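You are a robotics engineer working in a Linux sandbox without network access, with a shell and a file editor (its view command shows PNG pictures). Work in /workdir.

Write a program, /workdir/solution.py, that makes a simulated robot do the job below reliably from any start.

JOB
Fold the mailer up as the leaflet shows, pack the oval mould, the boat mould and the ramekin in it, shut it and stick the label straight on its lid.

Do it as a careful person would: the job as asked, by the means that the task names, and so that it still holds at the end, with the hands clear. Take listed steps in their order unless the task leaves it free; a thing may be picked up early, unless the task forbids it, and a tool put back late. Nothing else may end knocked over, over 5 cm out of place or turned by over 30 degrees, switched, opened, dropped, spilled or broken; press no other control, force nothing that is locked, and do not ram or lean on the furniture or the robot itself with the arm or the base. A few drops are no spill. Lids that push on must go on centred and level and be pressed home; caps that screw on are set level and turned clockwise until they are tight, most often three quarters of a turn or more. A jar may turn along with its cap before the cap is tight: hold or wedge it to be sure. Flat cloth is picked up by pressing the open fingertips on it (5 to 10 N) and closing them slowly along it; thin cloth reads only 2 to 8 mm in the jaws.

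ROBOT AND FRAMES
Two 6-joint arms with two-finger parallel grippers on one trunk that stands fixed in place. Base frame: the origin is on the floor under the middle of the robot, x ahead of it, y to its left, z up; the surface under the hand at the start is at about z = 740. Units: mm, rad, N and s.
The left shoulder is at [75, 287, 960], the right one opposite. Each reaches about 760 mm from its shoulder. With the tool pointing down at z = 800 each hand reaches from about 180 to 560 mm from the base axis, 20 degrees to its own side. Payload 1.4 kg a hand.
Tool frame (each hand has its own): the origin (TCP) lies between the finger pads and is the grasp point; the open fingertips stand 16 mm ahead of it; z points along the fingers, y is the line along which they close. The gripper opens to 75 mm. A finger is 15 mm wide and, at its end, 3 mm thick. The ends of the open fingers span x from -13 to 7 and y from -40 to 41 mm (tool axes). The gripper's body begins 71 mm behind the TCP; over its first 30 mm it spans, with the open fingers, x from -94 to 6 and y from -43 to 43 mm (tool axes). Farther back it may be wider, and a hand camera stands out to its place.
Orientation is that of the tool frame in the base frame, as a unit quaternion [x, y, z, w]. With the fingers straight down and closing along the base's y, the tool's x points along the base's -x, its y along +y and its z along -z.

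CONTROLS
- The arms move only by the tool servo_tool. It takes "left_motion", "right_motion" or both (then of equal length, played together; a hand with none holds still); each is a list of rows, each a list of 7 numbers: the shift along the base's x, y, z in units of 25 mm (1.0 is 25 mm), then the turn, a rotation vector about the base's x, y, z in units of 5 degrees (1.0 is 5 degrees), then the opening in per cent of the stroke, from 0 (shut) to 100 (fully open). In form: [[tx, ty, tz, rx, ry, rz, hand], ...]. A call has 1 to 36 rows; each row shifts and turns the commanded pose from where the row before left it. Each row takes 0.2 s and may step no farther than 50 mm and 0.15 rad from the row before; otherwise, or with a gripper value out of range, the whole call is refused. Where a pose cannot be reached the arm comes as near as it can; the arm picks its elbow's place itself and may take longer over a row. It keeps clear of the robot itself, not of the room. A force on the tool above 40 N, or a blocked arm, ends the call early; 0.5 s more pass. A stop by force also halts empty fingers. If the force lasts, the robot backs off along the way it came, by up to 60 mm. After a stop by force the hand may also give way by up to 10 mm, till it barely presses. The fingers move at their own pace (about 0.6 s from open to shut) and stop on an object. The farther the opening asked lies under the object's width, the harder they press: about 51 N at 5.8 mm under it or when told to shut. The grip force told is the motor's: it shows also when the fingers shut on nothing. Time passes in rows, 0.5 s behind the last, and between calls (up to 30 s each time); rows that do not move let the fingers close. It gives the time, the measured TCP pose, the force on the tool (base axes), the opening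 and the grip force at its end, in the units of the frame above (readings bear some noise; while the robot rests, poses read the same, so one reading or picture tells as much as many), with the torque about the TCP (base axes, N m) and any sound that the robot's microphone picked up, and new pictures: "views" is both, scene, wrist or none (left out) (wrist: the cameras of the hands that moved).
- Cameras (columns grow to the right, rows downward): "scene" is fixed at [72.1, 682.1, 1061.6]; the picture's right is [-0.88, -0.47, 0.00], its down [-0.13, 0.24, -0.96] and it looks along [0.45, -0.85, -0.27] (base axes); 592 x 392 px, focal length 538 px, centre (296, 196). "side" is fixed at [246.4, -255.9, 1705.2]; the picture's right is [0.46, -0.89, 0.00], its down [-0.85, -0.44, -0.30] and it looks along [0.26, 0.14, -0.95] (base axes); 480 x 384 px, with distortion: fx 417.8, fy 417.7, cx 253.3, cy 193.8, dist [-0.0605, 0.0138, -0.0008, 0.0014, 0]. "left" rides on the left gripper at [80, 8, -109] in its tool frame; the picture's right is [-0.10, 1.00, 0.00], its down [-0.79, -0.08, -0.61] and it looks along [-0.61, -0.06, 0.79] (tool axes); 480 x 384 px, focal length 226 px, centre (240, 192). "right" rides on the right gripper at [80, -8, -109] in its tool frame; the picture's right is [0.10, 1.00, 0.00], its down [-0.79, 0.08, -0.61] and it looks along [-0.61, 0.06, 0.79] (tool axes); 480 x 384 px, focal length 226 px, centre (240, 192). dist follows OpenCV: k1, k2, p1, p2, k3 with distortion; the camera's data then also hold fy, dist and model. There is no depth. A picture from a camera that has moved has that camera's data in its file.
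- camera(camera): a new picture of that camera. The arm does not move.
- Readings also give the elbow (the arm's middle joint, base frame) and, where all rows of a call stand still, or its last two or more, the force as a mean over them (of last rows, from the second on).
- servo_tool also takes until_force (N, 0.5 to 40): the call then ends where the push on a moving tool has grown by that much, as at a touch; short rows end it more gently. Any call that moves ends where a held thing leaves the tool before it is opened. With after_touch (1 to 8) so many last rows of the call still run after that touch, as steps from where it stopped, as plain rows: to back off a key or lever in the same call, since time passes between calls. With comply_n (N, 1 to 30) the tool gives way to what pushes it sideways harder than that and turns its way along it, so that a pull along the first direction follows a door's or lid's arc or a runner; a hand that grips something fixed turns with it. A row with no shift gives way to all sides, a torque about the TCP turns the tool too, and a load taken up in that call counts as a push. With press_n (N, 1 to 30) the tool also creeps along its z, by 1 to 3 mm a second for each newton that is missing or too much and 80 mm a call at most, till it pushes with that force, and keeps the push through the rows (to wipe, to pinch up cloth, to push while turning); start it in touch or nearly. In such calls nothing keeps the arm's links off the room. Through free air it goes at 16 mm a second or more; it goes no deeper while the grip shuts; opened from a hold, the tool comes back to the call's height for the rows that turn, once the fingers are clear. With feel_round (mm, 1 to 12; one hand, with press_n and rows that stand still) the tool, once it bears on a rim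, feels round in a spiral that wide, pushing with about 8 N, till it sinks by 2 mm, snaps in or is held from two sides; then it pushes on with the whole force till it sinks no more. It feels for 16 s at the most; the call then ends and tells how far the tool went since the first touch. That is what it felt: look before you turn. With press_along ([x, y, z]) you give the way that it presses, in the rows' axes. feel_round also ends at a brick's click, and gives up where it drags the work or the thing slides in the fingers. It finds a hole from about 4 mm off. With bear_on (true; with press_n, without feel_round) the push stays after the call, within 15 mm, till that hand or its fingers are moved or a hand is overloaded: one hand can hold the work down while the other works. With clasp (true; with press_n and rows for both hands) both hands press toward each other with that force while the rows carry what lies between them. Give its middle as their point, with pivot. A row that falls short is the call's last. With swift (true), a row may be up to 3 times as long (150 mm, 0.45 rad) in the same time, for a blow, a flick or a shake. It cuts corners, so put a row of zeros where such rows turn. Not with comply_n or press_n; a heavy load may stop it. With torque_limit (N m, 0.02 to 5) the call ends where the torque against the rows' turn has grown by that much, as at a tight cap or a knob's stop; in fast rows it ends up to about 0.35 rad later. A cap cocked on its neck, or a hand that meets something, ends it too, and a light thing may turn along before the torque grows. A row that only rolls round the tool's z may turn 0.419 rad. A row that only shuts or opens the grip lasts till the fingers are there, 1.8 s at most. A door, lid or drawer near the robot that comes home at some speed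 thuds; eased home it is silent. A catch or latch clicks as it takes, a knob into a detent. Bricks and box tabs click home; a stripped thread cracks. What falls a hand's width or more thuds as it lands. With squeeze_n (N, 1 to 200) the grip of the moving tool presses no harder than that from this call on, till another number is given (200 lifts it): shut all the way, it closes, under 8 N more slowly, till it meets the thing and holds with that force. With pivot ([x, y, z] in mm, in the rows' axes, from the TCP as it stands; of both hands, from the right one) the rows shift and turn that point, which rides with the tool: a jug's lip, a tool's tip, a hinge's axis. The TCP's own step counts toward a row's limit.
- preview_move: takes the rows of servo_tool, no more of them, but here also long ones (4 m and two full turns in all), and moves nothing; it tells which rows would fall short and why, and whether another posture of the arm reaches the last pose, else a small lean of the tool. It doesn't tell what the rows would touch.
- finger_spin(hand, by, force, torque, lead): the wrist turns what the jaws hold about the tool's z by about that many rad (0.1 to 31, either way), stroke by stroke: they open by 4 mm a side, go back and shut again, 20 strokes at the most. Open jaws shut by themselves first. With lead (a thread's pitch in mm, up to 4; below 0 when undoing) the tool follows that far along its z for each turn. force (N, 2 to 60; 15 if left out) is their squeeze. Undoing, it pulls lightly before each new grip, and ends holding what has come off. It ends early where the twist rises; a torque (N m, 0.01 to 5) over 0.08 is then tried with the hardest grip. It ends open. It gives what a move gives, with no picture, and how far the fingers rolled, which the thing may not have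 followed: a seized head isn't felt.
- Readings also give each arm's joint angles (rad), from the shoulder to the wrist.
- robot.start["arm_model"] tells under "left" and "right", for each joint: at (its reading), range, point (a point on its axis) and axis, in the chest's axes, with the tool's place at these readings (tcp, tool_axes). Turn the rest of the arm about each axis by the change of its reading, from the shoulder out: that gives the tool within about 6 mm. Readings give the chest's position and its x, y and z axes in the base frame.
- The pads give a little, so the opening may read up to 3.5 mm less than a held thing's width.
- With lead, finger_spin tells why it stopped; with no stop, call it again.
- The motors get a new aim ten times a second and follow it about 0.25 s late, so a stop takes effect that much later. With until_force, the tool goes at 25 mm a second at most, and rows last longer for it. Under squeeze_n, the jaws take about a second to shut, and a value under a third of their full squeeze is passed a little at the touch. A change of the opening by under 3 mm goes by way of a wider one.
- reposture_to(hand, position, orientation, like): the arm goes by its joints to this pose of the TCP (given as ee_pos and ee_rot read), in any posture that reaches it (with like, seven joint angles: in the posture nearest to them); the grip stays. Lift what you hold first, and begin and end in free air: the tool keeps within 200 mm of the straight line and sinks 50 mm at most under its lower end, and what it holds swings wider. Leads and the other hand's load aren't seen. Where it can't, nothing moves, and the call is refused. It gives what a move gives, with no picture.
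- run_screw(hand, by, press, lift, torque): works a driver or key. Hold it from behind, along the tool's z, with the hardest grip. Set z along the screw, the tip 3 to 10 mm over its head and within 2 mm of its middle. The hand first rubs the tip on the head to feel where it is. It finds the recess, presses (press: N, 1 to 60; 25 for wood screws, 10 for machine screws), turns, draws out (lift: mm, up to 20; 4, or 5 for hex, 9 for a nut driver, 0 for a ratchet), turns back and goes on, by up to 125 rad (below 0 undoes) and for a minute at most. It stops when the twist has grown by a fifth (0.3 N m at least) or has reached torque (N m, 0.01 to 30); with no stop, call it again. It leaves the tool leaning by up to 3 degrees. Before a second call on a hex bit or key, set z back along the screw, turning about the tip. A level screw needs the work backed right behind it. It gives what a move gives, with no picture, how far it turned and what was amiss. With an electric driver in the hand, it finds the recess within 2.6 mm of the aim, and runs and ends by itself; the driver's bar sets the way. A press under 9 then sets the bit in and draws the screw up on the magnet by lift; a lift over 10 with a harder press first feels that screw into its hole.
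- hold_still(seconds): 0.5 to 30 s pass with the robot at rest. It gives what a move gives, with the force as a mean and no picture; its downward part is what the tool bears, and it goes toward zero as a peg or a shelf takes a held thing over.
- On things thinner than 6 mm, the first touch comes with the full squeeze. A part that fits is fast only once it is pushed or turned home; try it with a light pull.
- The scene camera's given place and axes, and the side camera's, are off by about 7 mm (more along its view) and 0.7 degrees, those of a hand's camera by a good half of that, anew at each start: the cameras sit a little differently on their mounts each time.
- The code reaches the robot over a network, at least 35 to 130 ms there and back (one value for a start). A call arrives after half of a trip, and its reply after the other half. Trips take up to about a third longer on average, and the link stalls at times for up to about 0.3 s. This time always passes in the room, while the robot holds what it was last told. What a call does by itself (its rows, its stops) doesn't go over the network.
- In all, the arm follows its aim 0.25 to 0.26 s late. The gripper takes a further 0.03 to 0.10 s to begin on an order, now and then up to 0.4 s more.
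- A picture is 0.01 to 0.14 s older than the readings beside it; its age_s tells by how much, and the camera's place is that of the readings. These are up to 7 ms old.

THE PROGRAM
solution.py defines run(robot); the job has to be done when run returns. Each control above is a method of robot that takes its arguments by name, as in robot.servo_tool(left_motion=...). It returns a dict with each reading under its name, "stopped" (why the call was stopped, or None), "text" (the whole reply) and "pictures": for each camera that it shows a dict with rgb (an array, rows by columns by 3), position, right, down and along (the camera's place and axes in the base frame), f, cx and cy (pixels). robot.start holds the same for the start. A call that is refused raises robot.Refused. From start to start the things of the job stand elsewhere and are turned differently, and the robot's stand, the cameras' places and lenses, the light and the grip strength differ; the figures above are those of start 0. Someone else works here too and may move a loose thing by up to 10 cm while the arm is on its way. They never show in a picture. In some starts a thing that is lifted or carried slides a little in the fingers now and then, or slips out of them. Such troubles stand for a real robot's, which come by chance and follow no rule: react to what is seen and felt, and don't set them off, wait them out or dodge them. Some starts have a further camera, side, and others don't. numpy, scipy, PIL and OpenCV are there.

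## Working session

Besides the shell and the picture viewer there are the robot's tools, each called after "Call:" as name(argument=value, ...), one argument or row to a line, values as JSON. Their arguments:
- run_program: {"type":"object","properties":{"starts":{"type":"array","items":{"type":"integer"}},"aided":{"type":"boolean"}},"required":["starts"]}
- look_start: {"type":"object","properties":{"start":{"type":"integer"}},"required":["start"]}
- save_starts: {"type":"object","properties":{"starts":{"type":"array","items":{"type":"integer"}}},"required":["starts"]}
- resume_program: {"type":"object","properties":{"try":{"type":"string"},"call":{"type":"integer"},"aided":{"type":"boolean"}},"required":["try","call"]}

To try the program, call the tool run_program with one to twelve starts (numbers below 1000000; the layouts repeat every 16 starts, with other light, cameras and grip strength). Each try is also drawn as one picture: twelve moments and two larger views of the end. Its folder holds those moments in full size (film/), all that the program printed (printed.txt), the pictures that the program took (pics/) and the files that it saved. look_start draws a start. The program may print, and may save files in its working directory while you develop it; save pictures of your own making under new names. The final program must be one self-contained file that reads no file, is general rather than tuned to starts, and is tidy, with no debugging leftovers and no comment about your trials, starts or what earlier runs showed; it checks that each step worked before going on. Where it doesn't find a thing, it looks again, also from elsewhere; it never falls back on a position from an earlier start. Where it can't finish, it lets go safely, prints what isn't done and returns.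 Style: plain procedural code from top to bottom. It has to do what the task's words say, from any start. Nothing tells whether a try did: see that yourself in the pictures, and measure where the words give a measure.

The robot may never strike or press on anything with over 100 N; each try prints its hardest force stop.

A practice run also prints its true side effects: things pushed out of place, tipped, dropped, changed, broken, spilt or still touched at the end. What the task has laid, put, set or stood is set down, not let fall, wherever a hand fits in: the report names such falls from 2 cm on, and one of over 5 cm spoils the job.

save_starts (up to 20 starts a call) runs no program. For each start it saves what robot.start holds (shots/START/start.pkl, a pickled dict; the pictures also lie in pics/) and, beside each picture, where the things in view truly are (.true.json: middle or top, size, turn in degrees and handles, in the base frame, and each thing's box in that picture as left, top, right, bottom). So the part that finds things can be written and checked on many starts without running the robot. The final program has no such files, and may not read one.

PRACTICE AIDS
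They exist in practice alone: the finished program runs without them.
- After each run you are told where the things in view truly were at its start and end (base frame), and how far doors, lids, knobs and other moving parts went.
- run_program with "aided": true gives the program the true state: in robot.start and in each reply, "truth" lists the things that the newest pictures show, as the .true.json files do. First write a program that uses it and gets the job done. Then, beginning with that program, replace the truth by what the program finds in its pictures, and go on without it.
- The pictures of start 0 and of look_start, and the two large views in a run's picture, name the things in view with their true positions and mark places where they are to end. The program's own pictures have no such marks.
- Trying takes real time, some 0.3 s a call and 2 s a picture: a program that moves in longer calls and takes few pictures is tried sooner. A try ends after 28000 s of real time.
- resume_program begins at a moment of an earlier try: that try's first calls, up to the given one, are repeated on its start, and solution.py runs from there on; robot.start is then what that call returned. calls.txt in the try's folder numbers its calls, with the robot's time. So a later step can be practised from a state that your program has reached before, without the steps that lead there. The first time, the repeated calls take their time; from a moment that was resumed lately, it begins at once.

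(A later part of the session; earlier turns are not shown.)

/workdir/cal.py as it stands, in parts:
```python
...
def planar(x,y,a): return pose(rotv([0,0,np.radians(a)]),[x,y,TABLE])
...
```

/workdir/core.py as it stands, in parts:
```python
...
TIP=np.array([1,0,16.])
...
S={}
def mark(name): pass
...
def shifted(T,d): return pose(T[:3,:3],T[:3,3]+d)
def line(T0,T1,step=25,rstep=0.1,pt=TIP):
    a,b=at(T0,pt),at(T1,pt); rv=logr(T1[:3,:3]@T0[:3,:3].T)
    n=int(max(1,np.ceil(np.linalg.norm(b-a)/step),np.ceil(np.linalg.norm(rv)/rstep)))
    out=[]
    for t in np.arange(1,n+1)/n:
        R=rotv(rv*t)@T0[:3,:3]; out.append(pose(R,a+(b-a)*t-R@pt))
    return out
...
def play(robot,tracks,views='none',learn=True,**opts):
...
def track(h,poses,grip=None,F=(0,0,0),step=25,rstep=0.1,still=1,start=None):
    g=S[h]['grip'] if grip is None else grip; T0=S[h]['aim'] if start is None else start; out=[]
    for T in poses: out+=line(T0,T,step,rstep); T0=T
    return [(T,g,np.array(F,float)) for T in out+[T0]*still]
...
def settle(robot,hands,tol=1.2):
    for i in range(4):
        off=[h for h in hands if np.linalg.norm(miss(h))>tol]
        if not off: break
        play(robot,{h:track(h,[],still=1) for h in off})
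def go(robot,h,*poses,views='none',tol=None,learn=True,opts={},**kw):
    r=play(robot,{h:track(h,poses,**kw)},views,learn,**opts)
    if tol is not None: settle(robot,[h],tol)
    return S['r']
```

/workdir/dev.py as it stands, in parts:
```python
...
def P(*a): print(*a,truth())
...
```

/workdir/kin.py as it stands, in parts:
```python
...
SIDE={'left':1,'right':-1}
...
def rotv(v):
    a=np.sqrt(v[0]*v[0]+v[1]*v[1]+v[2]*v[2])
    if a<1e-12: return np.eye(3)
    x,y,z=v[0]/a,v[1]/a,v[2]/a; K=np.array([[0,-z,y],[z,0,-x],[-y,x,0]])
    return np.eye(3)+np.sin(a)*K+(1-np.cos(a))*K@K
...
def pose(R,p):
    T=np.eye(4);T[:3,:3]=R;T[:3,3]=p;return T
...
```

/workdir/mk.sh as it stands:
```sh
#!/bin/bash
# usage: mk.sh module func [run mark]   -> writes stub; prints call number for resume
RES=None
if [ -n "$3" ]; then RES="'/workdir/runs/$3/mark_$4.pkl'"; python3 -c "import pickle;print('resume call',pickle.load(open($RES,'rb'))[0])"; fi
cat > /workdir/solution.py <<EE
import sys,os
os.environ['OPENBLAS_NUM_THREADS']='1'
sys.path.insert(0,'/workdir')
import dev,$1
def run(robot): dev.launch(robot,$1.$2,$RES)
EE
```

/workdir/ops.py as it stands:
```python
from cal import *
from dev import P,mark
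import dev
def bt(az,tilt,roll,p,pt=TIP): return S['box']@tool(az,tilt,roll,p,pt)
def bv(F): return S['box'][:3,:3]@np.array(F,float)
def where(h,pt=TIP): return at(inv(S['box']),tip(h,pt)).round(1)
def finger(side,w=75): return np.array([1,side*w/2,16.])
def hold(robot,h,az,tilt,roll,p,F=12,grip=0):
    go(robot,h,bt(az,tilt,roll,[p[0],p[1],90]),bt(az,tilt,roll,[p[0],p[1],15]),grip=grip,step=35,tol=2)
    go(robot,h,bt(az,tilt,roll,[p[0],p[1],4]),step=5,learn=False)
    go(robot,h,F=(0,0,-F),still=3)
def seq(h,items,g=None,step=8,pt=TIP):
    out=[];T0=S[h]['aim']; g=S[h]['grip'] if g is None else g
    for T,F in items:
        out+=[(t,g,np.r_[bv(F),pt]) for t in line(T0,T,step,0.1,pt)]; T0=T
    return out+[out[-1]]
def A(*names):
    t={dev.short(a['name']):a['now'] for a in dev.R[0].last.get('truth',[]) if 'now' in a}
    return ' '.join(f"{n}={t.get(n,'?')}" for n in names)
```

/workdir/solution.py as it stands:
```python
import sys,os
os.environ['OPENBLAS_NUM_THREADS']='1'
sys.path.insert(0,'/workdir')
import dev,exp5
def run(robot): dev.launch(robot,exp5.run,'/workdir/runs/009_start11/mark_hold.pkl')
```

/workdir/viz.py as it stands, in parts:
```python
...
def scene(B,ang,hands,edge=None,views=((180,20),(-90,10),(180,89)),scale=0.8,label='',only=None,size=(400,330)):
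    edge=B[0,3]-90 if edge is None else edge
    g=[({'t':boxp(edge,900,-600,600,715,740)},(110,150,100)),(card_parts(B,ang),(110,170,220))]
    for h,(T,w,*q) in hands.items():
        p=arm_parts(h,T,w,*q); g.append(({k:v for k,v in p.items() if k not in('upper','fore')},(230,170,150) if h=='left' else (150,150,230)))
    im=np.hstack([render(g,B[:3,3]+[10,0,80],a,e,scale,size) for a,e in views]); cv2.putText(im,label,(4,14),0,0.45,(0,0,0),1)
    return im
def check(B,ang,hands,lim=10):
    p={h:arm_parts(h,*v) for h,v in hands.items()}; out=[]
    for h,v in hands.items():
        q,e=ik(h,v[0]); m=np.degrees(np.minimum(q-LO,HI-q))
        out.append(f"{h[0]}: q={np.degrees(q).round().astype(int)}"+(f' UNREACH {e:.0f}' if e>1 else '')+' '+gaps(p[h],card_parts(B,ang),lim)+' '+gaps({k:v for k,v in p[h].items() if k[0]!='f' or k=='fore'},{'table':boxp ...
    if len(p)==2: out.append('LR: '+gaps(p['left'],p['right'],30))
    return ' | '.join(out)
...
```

```bash
cd /workdir && cat runs/015_start11/out.txt
```

```text
32 flap [222.6 -85.   11.8] [214.7 -10.7  18.7]  @[427.0, -25.0, 741.0] 0 t0
33 down [215.2 -85.3  -4.4]
34 in [213.9 -66.7  -5. ] [-10.5, -7.2, 3.6]
35 up 2 [218.7 -45.8   5.7] back=0.1 lid=0.0 flap=0.0
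36 up 4 [219.6 -45.4   7.6] back=0.1 lid=0.0 flap=0.0
37 up 6 [219.6 -45.3   7.6] back=0.0 lid=0.0 flap=0.0
38 up 8 [219.6 -45.3   7.6] back=0.0 lid=0.0 flap=0.0
39 up 10 [220.5 -44.8  10.6] back=0.0 lid=0.0 flap=0.0
40 up 13 [220.9 -44.7  11.9] back=0.0 lid=0.0 flap=0.0
41 up 16 [222.7 -43.8  16.9] back=0.0 lid=0.0 flap=-0.0
42 up 20 [224.1 -42.5  22.4] back=0.0 lid=0.0 flap=-0.0
43 up 25 [223.7 -42.7  25.6] back=0.0 lid=0.0 flap=-0.0
44 up 30 [223.9 -42.5  33.1] back=0.0 lid=0.0 flap=-0.0
45 rel back=0.0 lid=0.0 flap=-0.0
50 wing [ 171.2 -137.    11.1] [163.3 -62.8  18.1]  @[428.0, -24.0, 741.0] 1 t0
51 down [ 161.6 -140.5   -2. ]
52 in [ 162.3 -117.    -2.8] [-7.2, -4.7, 3.9]
53 up 2 [ 171.8 -102.3   15.4] back=0.0 lid=-0.0 Rwing=0.1
54 up 4 [ 171.7 -102.2   15.4] back=0.0 lid=-0.0 Rwing=0.1
55 up 6 [ 171.7 -102.2   15.4] back=0.0 lid=-0.0 Rwing=0.1
56 up 8 [ 172.  -101.9   16.4] back=0.0 lid=-0.0 Rwing=0.1
57 up 10 [ 173.2 -101.5   18.8] back=0.0 lid=-0.0 Rwing=0.1
58 up 13 [ 174.1 -101.1   22.3] back=0.0 lid=-0.0 Rwing=0.1
59 up 16 [176.8 -99.7  28.6] back=0.0 lid=-0.0 Rwing=0.1
60 up 20 [ 177.  -100.    32.3] back=0.0 lid=-0.0 Rwing=0.1
61 up 25 [176.2 -99.9  35.7] back=0.0 lid=-0.0 Rwing=0.1
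62 up 30 [175.8 -99.3  40.3] back=0.0 lid=-0.0 Rwing=0.1
63 rel back=0.0 lid=-0.0 Rwing=0.1
65 ear [  75.  -143.2   10.8] [ 75.  -68.6  18.7]  @[428.0, -23.0, 741.0] 2 t0
66 down [  73.9 -145.3   -3.6]
67 in [  73.2 -125.6   -3.5] [-13.2, -8.5, 1.3]
68 up 2 [  73.9 -126.3    0.1] back=0.0 Rbear=3.6
69 up 4 [  73.4 -125.5    1.9] back=0.0 Rbear=6.0
70 up 6 [  73.6 -125.3    3.9] back=0.0 Rbear=8.0
71 up 8 [  70.7 -107.5   11.6] back=0.0 Rbear=0.0
72 up 10 [  70.9 -105.9   13.5] back=0.0 Rbear=0.0
73 up 13 [  73.1 -105.    18.9] back=0.0 Rbear=0.0
74 up 16 [  73.2 -105.    19.4] back=0.0 Rbear=0.0
75 up 20 [  76.4 -103.8   24.1] back=0.0 Rbear=0.0
76 up 25 [  75.7 -104.1   27.9] back=0.0 Rbear=0.0
77 up 30 [  77.1 -104.6   33.8] back=0.0 Rbear=0.0
78 rel back=0.0 Rbear=0.0
78 END real 60 cpu 2 sim 109.0
```

```bash
cd /workdir && cat >> core.py <<'E'
def lean(h,back,out,spin,p,pt=TIP):
    """tool pose with its point pt at p; the wrist leans toward the robot and to the hand's own side, and spin turns the camera from the robot to that side"""
    s=SIDE[h]; R=rotv(np.radians([-out*s,-back,0]))@rotv([0,0,np.radians(-spin*s)])@np.diag([-1.,1,-1])
    return pose(R,np.array(p,float)-R@pt)
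E
cat >> ops.py <<'E'
def bl(h,att,p,pt=TIP): return S['box']@lean(h,*att,[p[0],p[1]*SIDE[h],p[2]],pt)
def press(robot,h,att,p,F=18,grip=0,z=3):
    go(robot,h,bl(h,att,[*p,z+40]),bl(h,att,[*p,z+10]),grip=grip,step=35,tol=2.5)
    play(robot,{h:track(h,[bl(h,att,[*p,z])],step=5,still=0)+track(h,[],F=(0,0,-F),still=3,start=bl(h,att,[*p,z]))})
def polar(c,r,a): return c[0]+r*np.cos(np.radians(a)),c[1]+r*np.sin(np.radians(a))
E
cat > /tmp/t.py <<'E'
import sys; sys.path.insert(0,'/workdir')
from viz import *
from ops import *
ims=[]
for bx in (290,430):
    B=planar(bx,-20,0); S['box']=B
    pt=np.array([1,-37.5,16.]); print(bl('left',(10,20,90),[0,0,0])[:3,:3].round(2))
    R=(bl('right',(8,35,0),[70,40,3]),0)
    for a,hands in (({},{'left':(bl('left',(10,20,90),[-109,25,-12],pt),75),'right':R}),
        ({'front':130},{'left':(bl('left',(15,35,90),[-26,10,40]),0),'right':(bl('right',(8,35,0),[35,50,3]),0)}),
        ({'front':178,'back':100},{'left':(bl('left',(35,30,70),[-22,10,6]),0),'right':(bl('right',(0,50,0),[49,40,48]),0)}),
        ({'front':100,'back':160,'lid':-25},{'right':(bl('right',(0,45,0),[10,40,20]),0)}),
        ({'front':178,'back':19},{'left':(bl('left',(35,30,70),[-22,10,6]),0),'right':(bl('right',(0,55,0),[120,70,8]),0)}),
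        ):
        print(bx,check(B,a,hands))
        if bx==430: ims.append(scene(B,a,hands,scale=0.55,size=(300,230)))
ims.append(ims[0]*0)
cv2.imwrite('/tmp/m.png',np.vstack([np.hstack(ims[i:i+2]) for i in (0,2,4)]))
E
python3 /tmp/t.py
```

```text
[[ 0.   1.   0.2]
 [ 0.9  0.  -0.3]
 [-0.3  0.2 -0.9]]
290 l: q=[ 65  26 135  -3  91 -25] f+/base=-4 f-/front=2 body/stand=8 j5/stand=16 | r: q=[ 23  36 123  -2  61  29] f-/back=-2 f+/back=-1 upper/stand=16 | LR: 
290 l: q=[ 57  17 141 -16  84 -31] f+/front=0 f-/front=2  | r: q=[ 23  32 133  -8  62  29] f-/base=-2 f+/base=-1 f-/back=9 f+/back=10  | LR: 
290 l: q=[ 66  29 145 -37 108 -11] f-/front=-2 f-/base=-1 f+/front=-1 f+/base=0 j4/stand=3 wrist/stand=4 l4/stand=5 j5/stand=6 | r: q=[ 17  34 124   3  43  26] f-/back=-1 f+/back=-0 f-/lid=1 f+/lid=1 f-/wingR=3 body/wingR=5 f+/wingR=5 f-/bearR=9 upper/stand=17 | LR: 
290 r: q=[ 21  33 133  -6  49  29] f-/back=-2 f+/back=0 f+/lid=7 f-/lid=7 upper/stand=17
290 l: q=[ 66  29 145 -37 108 -11] f-/front=-2 f-/base=-1 f+/front=-1 f+/base=0 j4/stand=3 wrist/stand=4 l4/stand=5 j5/stand=6 | r: q=[  9  52 104  12  36  15] f+/wingR=-14 f-/wingR=-10 f+/lid=2 f-/lid=7 body/wingR=8 f+/back=9 f-/back=10 upper/stand=7 body/table=14 | LR: 
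[[ 0.   1.   0.2]
 [ 0.9  0.  -0.3]
 [-0.3  0.2 -0.9]]
430 l: q=[ 46  37 113   8  83 -43] f+/base=-4 f-/front=2 upper/stand=14 | r: q=[16 57 79 24 59 22] f-/back=-2 f+/back=-1 upper/stand=6 | LR: 
430 l: q=[ 39  32 116  -2  74 -45] f+/front=0 f-/front=2  | r: q=[16 51 93 17 59 22] f-/base=-2 f+/base=-1 f-/back=9 f+/back=10 upper/stand=7 | LR: 
430 l: q=[ 45  38 125 -29  94 -26] f-/front=-2 f-/base=-1 f+/front=-1 f+/base=0 upper/stand=14 | r: q=[12 56 78 31 42 19] f-/back=-1 f+/back=-0 f-/lid=1 f+/lid=1 f-/wingR=3 body/wingR=5 f+/wingR=5 f-/bearR=9 upper/stand=5 | LR: 
430 r: q=[15 52 92 22 47 20] f-/back=-2 f+/back=0 f+/lid=7 f-/lid=7 upper/stand=7
430 l: q=[ 45  38 125 -29  94 -26] f-/front=-2 f-/base=-1 f+/front=-1 f+/base=0 upper/stand=14 | r: q=[ 6 84 35 53 36 11] f+/wingR=-14 f-/wingR=-10 f+/lid=2 f-/lid=7 body/wingR=8 f+/back=9 f-/back=10 upper/stand=0 body/table=14 | LR: 
```

View /tmp/m.png

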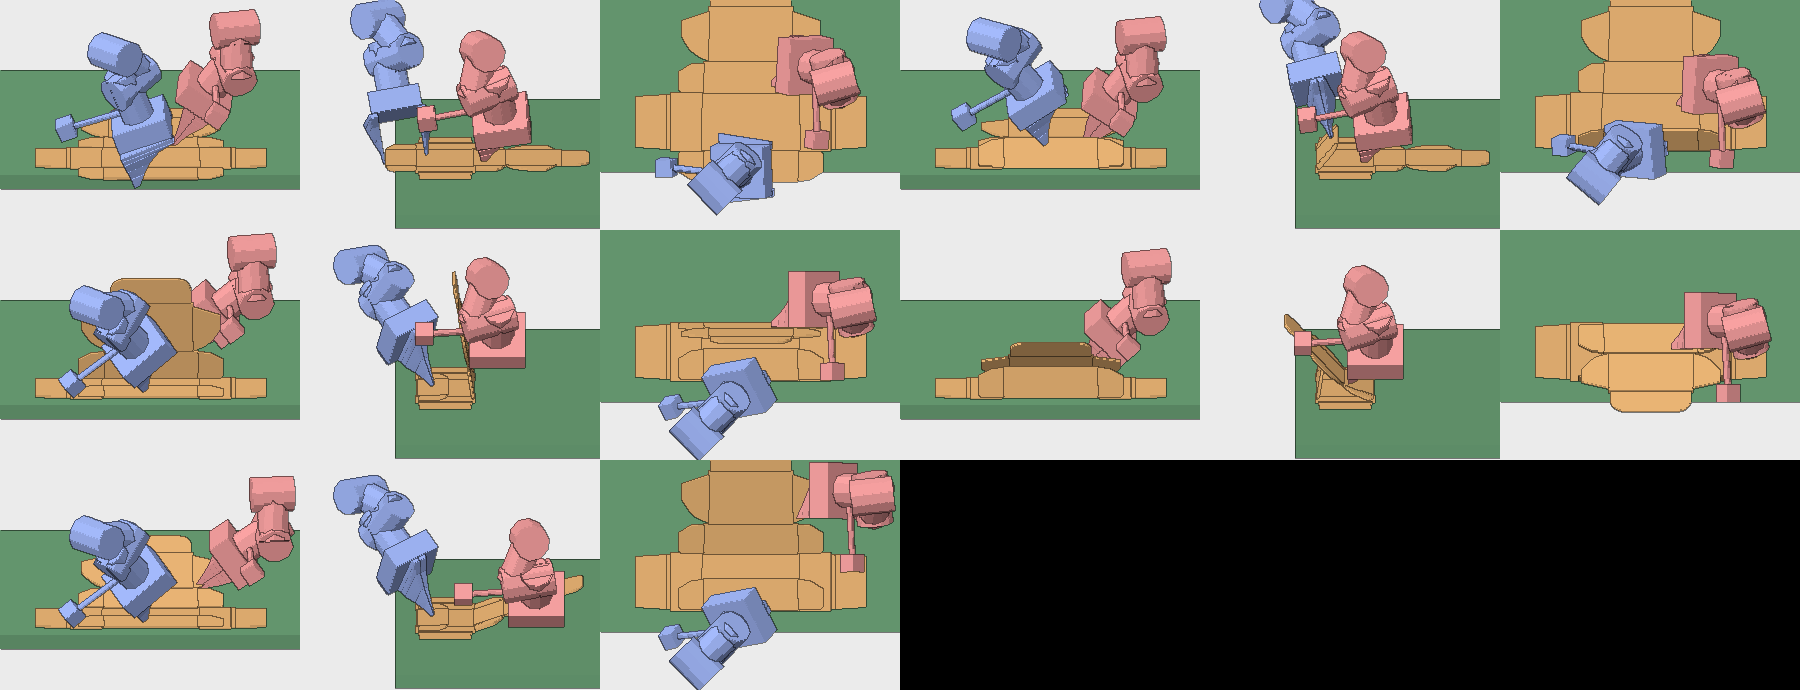

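```bash
cd /workdir && cat >> ops.py <<'E'
def key(att,p,w=0,F=(0,0,0)): return np.r_[att,p,w,F].astype(float)
def kpose(h,k,side=0):
    s=SIDE[h]; pt=np.array([1,side*s*k[6]/2,16.])
    return S['box']@lean(h,*k[:3],k[3:6]*[1,s,1],pt),k[6],np.r_[bv(k[7:]*[1,s,1]),pt]
def path(h,keys,side=0,step=8,fast=30,still=1):
    T,w,F=kpose(h,keys[0],side); F0=F if np.any(S[h]['F'][:3]) else np.zeros(3)
    out=[(t,w,F0) for t in line(S[h]['aim'],T,fast,0.13)[:-1]]+[(T,w,F)]
    for a,b in zip(keys,keys[1:]):
        n=int(max(1,np.ceil(np.linalg.norm((b-a)[3:6])/step),np.ceil(np.abs(b-a)[:3].max()/6),np.ceil(abs(b-a)[6]/12),np.ceil(np.abs(b-a)[7:].max()/6)))
        out+=[kpose(h,a+(b-a)*t,side) for t in np.arange(1,n+1)/n]
    return out+out[-1:]*still
def run_keys(robot,h,*keys,views='none',tol=None,**kw):
    play(robot,{h:path(h,keys,**kw)},views)
    if tol: settle(robot,[h],tol)
def cs(a): return np.cos(np.radians(a)),np.sin(np.radians(a))
def press(robot,h,att,p,F=18,w=0,z=3):
    run_keys(robot,h,key(att,[*p,z+45],w),key(att,[*p,z+10],w),step=20,tol=2.5)
    run_keys(robot,h,key(att,[*p,z+10],w),key(att,[*p,z],w),key(att,[*p,z],w,(0,0,-F)),step=5,still=2)
def at_box(h,side=0): return where(h,np.array([1,side*SIDE[h]*S['r'][h+'_width']/2,16.]))*[1,SIDE[h],1]
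E
cat > exp6.py <<'E'
from ops import *
L,R='left','right'
def run(robot):
    play(robot,{L:path(L,[key((10,20,90),[-125,25,90],75)],-1),R:path(R,[key((5,35,90),[85,40,90])])})
    press(robot,R,(5,35,90),[85,40],15); P('hold',at_box(R))
    a=(10,20,90)
    run_keys(robot,L,key(a,[-122,25,40],75),key(a,[-122,25,-14],75),side=-1,step=15,tol=2); P('low',at_box(L,-1))
    def arc(t,N=3):
        c,s=cs(t); return key((10+min(t,20)*0.5,20,90),[51.5-159*c+2,25,1.5+159*s-14],max(35,75-t),(N*c,0,-N*s*0.5))
    run_keys(robot,L,key(a,[-122,25,-14],75),key(a,[-108,25,-14],75),arc(0),side=-1,step=5); P('in',at_box(L,-1))
    ts=(0,4,8,15,25,35,45,55,65,72)
    for t0,t1 in zip(ts,ts[1:]):
        run_keys(robot,L,*[arc(t) for t in np.linspace(t0,t1,3)],side=-1); P('arc',t1,at_box(L,-1))
    mark('high')
    run_keys(robot,L,*[arc(t,0) for t in np.linspace(72,15,6)],side=-1,step=15,views='scene'); P('down',at_box(L,-1))
    go(robot,R,shifted(S[R]['aim'],[0,-20,40]),views='scene'); P('off')
    mark('set')
E
./mk.sh exp6 run 008_start11 cal
```

```text
resume call 19
```

Call:
resume_program(
  try="008_start11",
  call=19,
  aided=true,
)

```text
start 11: the program ran to its end; ended at 64 s after 20 calls; force stops 0; side effects: sb box front is still touched; picture: runs/016_start11/film.png
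truly, at the start (base frame, mm): mailer middle [427.0, -25.0, 741.0], turned -90.0 degrees; oval mould middle [450.0, -374.0, 749.0], turned -26.0 degrees; mailer inside top [431.0, -25.0, 743.0], turned -90.0 degrees; boat mould middle [470.0, 304.0, 748.0], turned 167.0 degrees; ramekin middle [577.0, 300.0, 751.0], turned 129.0 degrees; label middle [524.0, -355.0, 815.0], turned -90.0 degrees; mailer right front ear middle [348.0, -132.0, 741.0], turned to -0.0 degrees (shut 90.0, open 0.0); mailer left front ear middle [348.0, 83.0, 741.0], turned to -0.0 degrees (shut 90.0, open 0.0); mailer right wall top middle [427.0, -174.0, 741.0], turned to -0.0 degrees (shut 90.0, open 0.0); mailer right outer wall middle [427.0, -142.0, 741.0], turned to -0.0 degrees (shut 90.0, open 0.0); mailer right inner wall middle [427.0, -206.0, 741.0], turned to -0.0 degrees (shut 90.0, open 0.0); mailer left wall top middle [427.0, 125.0, 741.0], turned to -0.0 degrees (shut 90.0, open 0.0); mailer left outer wall middle [427.0, 93.0, 741.0], turned to -0.0 degrees (shut 90.0, open 0.0); mailer left inner wall middle [427.0, 157.0, 741.0], turned to -0.0 degrees (shut 90.0, open 0.0); mailer front wall middle [347.0, -24.0, 741.0], turned to -0.0 degrees (shut 90.0, open 0.0); mailer right back ear middle [506.0, -132.0, 741.0], turned to 0.0 degrees (shut 90.0, open 0.0)
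truly, at the end (base frame, mm): mailer middle [432.0, -20.0, 756.0], turned -95.0 degrees; oval mould middle [450.0, -374.0, 749.0], turned -26.0 degrees; mailer inside top [437.0, -20.0, 756.0], turned -95.0 degrees; boat mould middle [470.0, 304.0, 748.0], turned 167.0 degrees; ramekin middle [577.0, 300.0, 751.0], turned 129.0 degrees; label middle [524.0, -355.0, 815.0], turned -90.0 degrees; mailer front wall middle [356.0, -14.0, 778.0], turned to 1.2 degrees (shut 90.0, open 0.0); mailer right back ear middle [501.0, -133.0, 742.0], turned to 0.2 degrees (shut 90.0, open 0.0); mailer left front ear middle [365.0, 93.0, 778.0], turned to 0.0 degrees (shut 90.0, open 0.0); mailer back wall middle [511.0, -26.0, 742.0], turned to 16.3 degrees (shut 90.0, open 0.0); mailer right lid wing middle [582.0, -130.0, 743.0], turned to 0.4 degrees (shut 90.0, open 0.0); mailer lid middle [589.0, -33.0, 743.0], turned to 0.3 degrees (shut 90.0, open 0.0); mailer right outer wall middle [423.0, -137.0, 756.0], turned to 1.1 degrees (shut 90.0, open 0.0); mailer left outer wall middle [442.0, 97.0, 756.0], turned to 1.2 degrees (shut 90.0, open 0.0); mailer right front ear middle [348.0, -121.0, 778.0], turned to 0.0 degrees (shut 90.0, open 0.0); mailer right wall top middle [421.0, -169.0, 757.0], turned to -0.0 degrees (shut 90.0, open 0.0)
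truly, parts that move: mailer right front ear turns from 90 (shut) to 0 (open) degrees: -0 at the start, -0 to -0 on the way, 0 at the end; mailer left front ear turns from 90 (shut) to 0 (open) degrees: -0 at the start, -0 to -0 on the way, 0 at the end; mailer right wall top turns from 90 (shut) to 0 (open) degrees: -0 at the start, -0 to -0 on the way, -0 at the end; mailer right outer wall turns from 90 (shut) to 0 (open) degrees: -0 at the start, -0 to 1.9 on the way, 1.1 at the end; mailer right inner wall turns from 90 (shut) to 0 (open) degrees: -0 at the start, -0 to -0 on the way, -0 at the end; mailer left wall top turns from 90 (shut) to 0 (open) degrees: -0 at the start, -0 to -0 on the way, -0 at the end; mailer left outer wall turns from 90 (shut) to 0 (open) degrees: -0 at the start, -0 to 1.4 on the way, 1.2 at the end; mailer left inner wall turns from 90 (shut) to 0 (open) degrees: -0 at the start, -0 to -0 on the way, -0 at the end
```

```bash
cd /workdir && cat runs/016_start11/out.txt
```

```text
22 hold [81.7 40.6 -0.1]  @[427.0, -25.0, 742.0] 0 t0
27 low [-125.6   27.8   -9.4]  @[427.0, -25.0, 741.0] 0 t0
28 in [-123.5   27.7   -5.8]  @[427.0, -25.0, 741.0] 0 t0
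29 arc 4 [-105.4   23.4   -6.5]  @[428.0, -25.0, 742.0] 0 t0
30 arc 8 [-104.2   24.3    3.7] back=3 @[429.0, -24.0, 745.0] 0 t3
31 arc 15 [-98.7  26.3  24. ] front=3 back=9 @[432.0, -22.0, 750.0] -2 t9
32 arc 25 [-91.5  27.6  49.4] front=5 back=18 @[435.0, -21.0, 758.0] -2 t18
33 arc 35 [-80.5  29.5  71.4] front=6 back=26 @[439.0, -20.0, 765.0] -3 t27
34 arc 45 [-75.2  29.5  79.4] front=6 back=29 @[440.0, -20.0, 767.0] -3 t30
35 arc 55 [-63.5  29.7  95.2] front=6 back=36 @[444.0, -20.0, 773.0] -3 t37
36 arc 65 [-47.1  29.4 111.5] front=6 back=45 Router=2 @[450.0, -20.0, 778.0] -3 t45
37 arc 72 [-21.1  29.6 115.5] front=6 back=55 Router=2 @[457.0, -20.0, 784.0] -3 t56
37 MARK high
38 down [-101.    24.7   16.2] back=15 Router=2 @[436.0, -19.0, 755.0] -3 t15
39 off back=16 @[432.0, -20.0, 756.0] -5 t16
39 MARK set
39 END real 28 cpu 1 sim 63.5
```

```bash
cd /workdir && ls && wc -l *.py
```

```text
__pycache__
cal.py
calan.py
calan2.py
calan3.py
core.py
dev.py
devlog.py
exp1.py
exp2.py
exp3.py
exp4.py
exp5.py
exp6.py
kin.py
mk.sh
mkstub.sh
mont.py
mountfit.py
ops.py
outl.py
outl2.py
pics
runs
shape.py
shots
solution.py
start0
vis.py
viz.py
  151 cal.py
   26 calan.py
   35 calan2.py
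   20 calan3.py
  101 core.py
   22 dev.py
   18 devlog.py
   39 exp1.py
   34 exp2.py
   18 exp3.py
    4 exp4.py
   11 exp5.py
   17 exp6.py
   38 kin.py
   17 mont.py
   69 mountfit.py
   43 ops.py
   58 outl.py
   57 outl2.py
   21 shape.py
    5 solution.py
  100 vis.py
   87 viz.py
  991 total
```

```bash
cd /workdir && cat kin.py core.py
```

```text
import numpy as np
from scipy.spatial.transform import Rotation as Rot
SIDE={'left':1,'right':-1}
LO=np.array([-2.583,-1.535,0.035,-1.535,0.035,-2.059]); HI=np.array([3.019,2.059,3.054,1.535,3.106,2.059])
Q0=np.array([0,0,np.pi/2,0,np.pi/2,0])
def rotv(v):
    a=np.sqrt(v[0]*v[0]+v[1]*v[1]+v[2]*v[2])
    if a<1e-12: return np.eye(3)
    x,y,z=v[0]/a,v[1]/a,v[2]/a; K=np.array([[0,-z,y],[z,0,-x],[-y,x,0]])
    return np.eye(3)+np.sin(a)*K+(1-np.cos(a))*K@K
def logr(R): return Rot.from_matrix(R).as_rotvec()
def pose(R,p):
    T=np.eye(4);T[:3,:3]=R;T[:3,3]=p;return T
def inv(T): return pose(T[:3,:3].T,-T[:3,:3].T@T[:3,3])
def fk(h,q):
    s=SIDE[h]
    P=np.array([[60,0,919.],[80,0,960],[80,0,1224],[325,0,1284],[399,0,1284],[434.3,0,1284]])+[0,300*s,0]
    A=np.array([[0,0,-s],[0,1,0],[0,1,0],[0,1,0],[0,0,s],[-s,0,0.]])
    R=np.eye(3);t=np.zeros(3);Pw=[];Aw=[]
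    for j in range(6):
        Pw.append(R@P[j]+t);Aw.append(R@A[j])
        r=rotv(A[j]*(q[j]-Q0[j])); t=t+R@(P[j]-r@P[j]); R=R@r
    T=pose(R@np.array([[0,0,1],[0,1,0],[-1,0,0.]]),R@np.array([565.3,300*s,1240])+t)
    return T,np.array(Pw),np.array(Aw)
def jac(T,P,A): return np.vstack([np.cross(A,T[:3,3]-P).T,A.T])
def ik(h,Tg,q=None,n=60):
    q=np.array([0.5,0.5,1.2,1.0,1.57,0.]) if q is None else np.array(q,float)
    W=np.array([1,1,1,200,200,200.])
    for i in range(n):
        T,P,A=fk(h,q); e=np.r_[Tg[:3,3]-T[:3,3],logr(Tg[:3,:3]@T[:3,:3].T)]*W
        if np.abs(e).max()<0.02: break
        J=jac(T,P,A)*W[:,None]
        d=np.linalg.solve(J.T@J+100*np.eye(6),J.T@e); d*=min(1,0.4/np.abs(d).max())
        q=np.clip(q+d,LO,HI)
    return q,np.linalg.norm(e)
def six(r,h): return np.delete(np.array(r[h+'_joint angles']),2)
def readpose(r,h): return pose(Rot.from_quat(r[h+'_ee_rot']).as_matrix(),r[h+'_ee_pos'])
def campose(c): return pose(np.column_stack([c['right'],c['down'],c['along']]),c['position'])
import numpy as np
from kin import *
HANDS=('left','right')
OTHER={'left':'right','right':'left'}
KP=np.array([80,80,80,10,10,10.])
BAND=np.radians([[-0.55,-1.7,-1.5,-1.0,-0.75,-0.85],[0.55,1.6,0.9,1.1,0.65,0.8]])
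PLAY=np.radians([0.11,0.1,0.05,0.05,0.07,0.03])
FLEX=np.radians([0,0.13,0.1,0.6,0.7,0.2])
TIP=np.array([1,0,16.])
TABLE=740.
S={}
def mark(name): pass
def sag(h,q):
    T,P,A=fk(h,q)
    c=np.array([(P[1]+P[2])/2,(P[2]+P[3])/2,(P[3]+P[4])/2,P[5],T[:3,3]+T[:3,:3]@[-35,0,-90]]); m=np.array([1.2,0.9,0.45,0.35,0.7])*9.81e-3
    tau=[0]+[A[j]@np.cross(m[j-1:]@(c[j-1:]-P[j]),[0,0,-1]) for j in range(1,6)]
    return FLEX*(tau-np.array([0,7,6,0.3,0,0]))
def begin(r):
    for h in HANDS:
        q=six(r,h)
        S[h]=dict(q=q,qc=q.copy(),Tc=readpose(r,h),band=BAND.copy(),way=np.zeros(6),off=np.zeros(6),grip=r[h+'_width'],F=np.zeros(3))
        S[h]['aim']=true_pose(h)
    S['r']=r
def joints(h):
    s=S[h]; return s['q']+s['off']+sag(h,s['q'])
def true_pose(h): return fk(h,joints(h))[0]
def at(T,p): return np.asarray(p,float)@T[:3,:3].T+T[:3,3]
def tip(h,pt=TIP): return at(true_pose(h),pt)
def tool(az,tilt,roll,p,pt=TIP):
    R=rotv([0,0,np.radians(az)])@rotv([0,np.radians(180-tilt),0])@rotv([0,0,np.radians(roll)])
    return pose(R,np.array(p,float)-R@pt)
def shifted(T,d): return pose(T[:3,:3],T[:3,3]+d)
def line(T0,T1,step=25,rstep=0.1,pt=TIP):
    a,b=at(T0,pt),at(T1,pt); rv=logr(T1[:3,:3]@T0[:3,:3].T)
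    n=int(max(1,np.ceil(np.linalg.norm(b-a)/step),np.ceil(np.linalg.norm(rv)/rstep)))
    out=[]
    for t in np.arange(1,n+1)/n:
        R=rotv(rv*t)@T0[:3,:3]; out.append(pose(R,a+(b-a)*t-R@pt))
    return out
def commands(h,track):
    s=S[h]; q=(s['qd'] if np.any(s['F'][:3]) and 'qd' in s else s['q']).copy(); way=s['way'].copy(); seed=joints(h); out=[]; driven=np.zeros(6,bool)
    for T,g,F in track:
        seed,err=ik(h,T,seed)
        if err>3: print('unreachable',h,T[:3,3].round(),round(err,1),seed.round(2))
        qd=seed-s['off']; qd=qd-sag(h,qd); d=qd-q; go=np.abs(d)>np.radians([0.06,0.06,0.08,0.12,0.15,0.3])
        way=np.where(go,np.sign(d),way); q=np.where(go,qd,q); driven|=go
        load=np.zeros(6)
        if np.any(F[:3]):
            Tt,P,A=fk(h,seed); load=np.cross(A,at(Tt,F[3:] if len(F)>3 else TIP)-P)@F[:3]/1000/KP
        lead=np.where(way>0,s['band'][1],np.where(way<0,s['band'][0],0))
        out.append((np.clip(q+lead+load,LO,HI),g,way,q))
    return out,driven
def take(r):
    S['r']=r
    for h in HANDS: S[h]['q']=six(r,h)-PLAY*S[h]['way']
def play(robot,tracks,views='none',learn=True,**opts):
    n=max(len(t) for t in tracks.values()); plan={}; driven={}
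    for h,t in tracks.items(): plan[h],driven[h]=commands(h,t+[t[-1]]*(n-len(t)))
    last={h:S[h]['Tc'] for h in plan}; rows={h:[] for h in plan}
    for k in range(n):
        Ts={h:fk(h,plan[h][k][0])[0] for h in plan}
        ds={h:np.r_[Ts[h][:3,3]-last[h][:3,3],logr(Ts[h][:3,:3]@last[h][:3,:3].T)] for h in plan}
        m=int(max(max(np.linalg.norm(d[:3])/49,np.linalg.norm(d[3:])/0.148) for d in ds.values()))+1
        for h,d in ds.items():
            rows[h]+=[[*map(float,d[:3]/m/25),*map(float,np.degrees(d[3:])/m/5),float(np.clip(plan[h][k][1]/0.75,0,100))]]*m
        last=Ts
    total=len(next(iter(rows.values())))
    for a in range(0,total,36):
        r=robot.servo_tool(views=views if a+36>=total else 'none',**{h+'_motion':rows[h][a:a+36] for h in plan},**opts)
        for h in plan: S[h]['way']=plan[h][-1][2]; S[h]['grip']=tracks[h][-1][1]
        take(r)
        if r['stopped']:
            print('STOP',r['stopped'])
            for h in HANDS: S[h].update(qc=six(r,h),Tc=readpose(r,h),way=np.zeros(6),aim=true_pose(h),F=np.zeros(3))
            return r
        for k in r:
            if 'reach' in k or 'clear' in k: print('NOTE',k,r[k])
    for h in plan:
        s=S[h]; s.update(qc=plan[h][-1][0],qd=plan[h][-1][3],Tc=last[h],aim=tracks[h][-1][0],F=tracks[h][-1][2])
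        if learn and not np.any(s['F'][:3]):
            short=np.clip(plan[h][-1][3]-s['q'],-0.01,0.01)
            for j in np.flatnonzero(driven[h]): s['band'][int(s['way'][j]>0),j]+=0.6*short[j]
    return r
def track(h,poses,grip=None,F=(0,0,0),step=25,rstep=0.1,still=1,start=None):
    g=S[h]['grip'] if grip is None else grip; T0=S[h]['aim'] if start is None else start; out=[]
    for T in poses: out+=line(T0,T,step,rstep); T0=T
    return [(T,g,np.array(F,float)) for T in out+[T0]*still]
def miss(h): return tip(h)-at(S[h]['aim'],TIP)
def settle(robot,hands,tol=1.2):
    for i in range(4):
        off=[h for h in hands if np.linalg.norm(miss(h))>tol]
        if not off: break
        play(robot,{h:track(h,[],still=1) for h in off})
def go(robot,h,*poses,views='none',tol=None,learn=True,opts={},**kw):
    r=play(robot,{h:track(h,poses,**kw)},views,learn,**opts)
    if tol is not None: settle(robot,[h],tol)
    return S['r']
def lean(h,back,out,spin,p,pt=TIP):
    """tool pose with its point pt at p; the wrist leans toward the robot and to the hand's own side, and spin turns the camera from the robot to that side"""
    s=SIDE[h]; R=rotv(np.radians([-out*s,-back,0]))@rotv([0,0,np.radians(-spin*s)])@np.diag([-1.,1,-1])
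    return pose(R,np.array(p,float)-R@pt)
```

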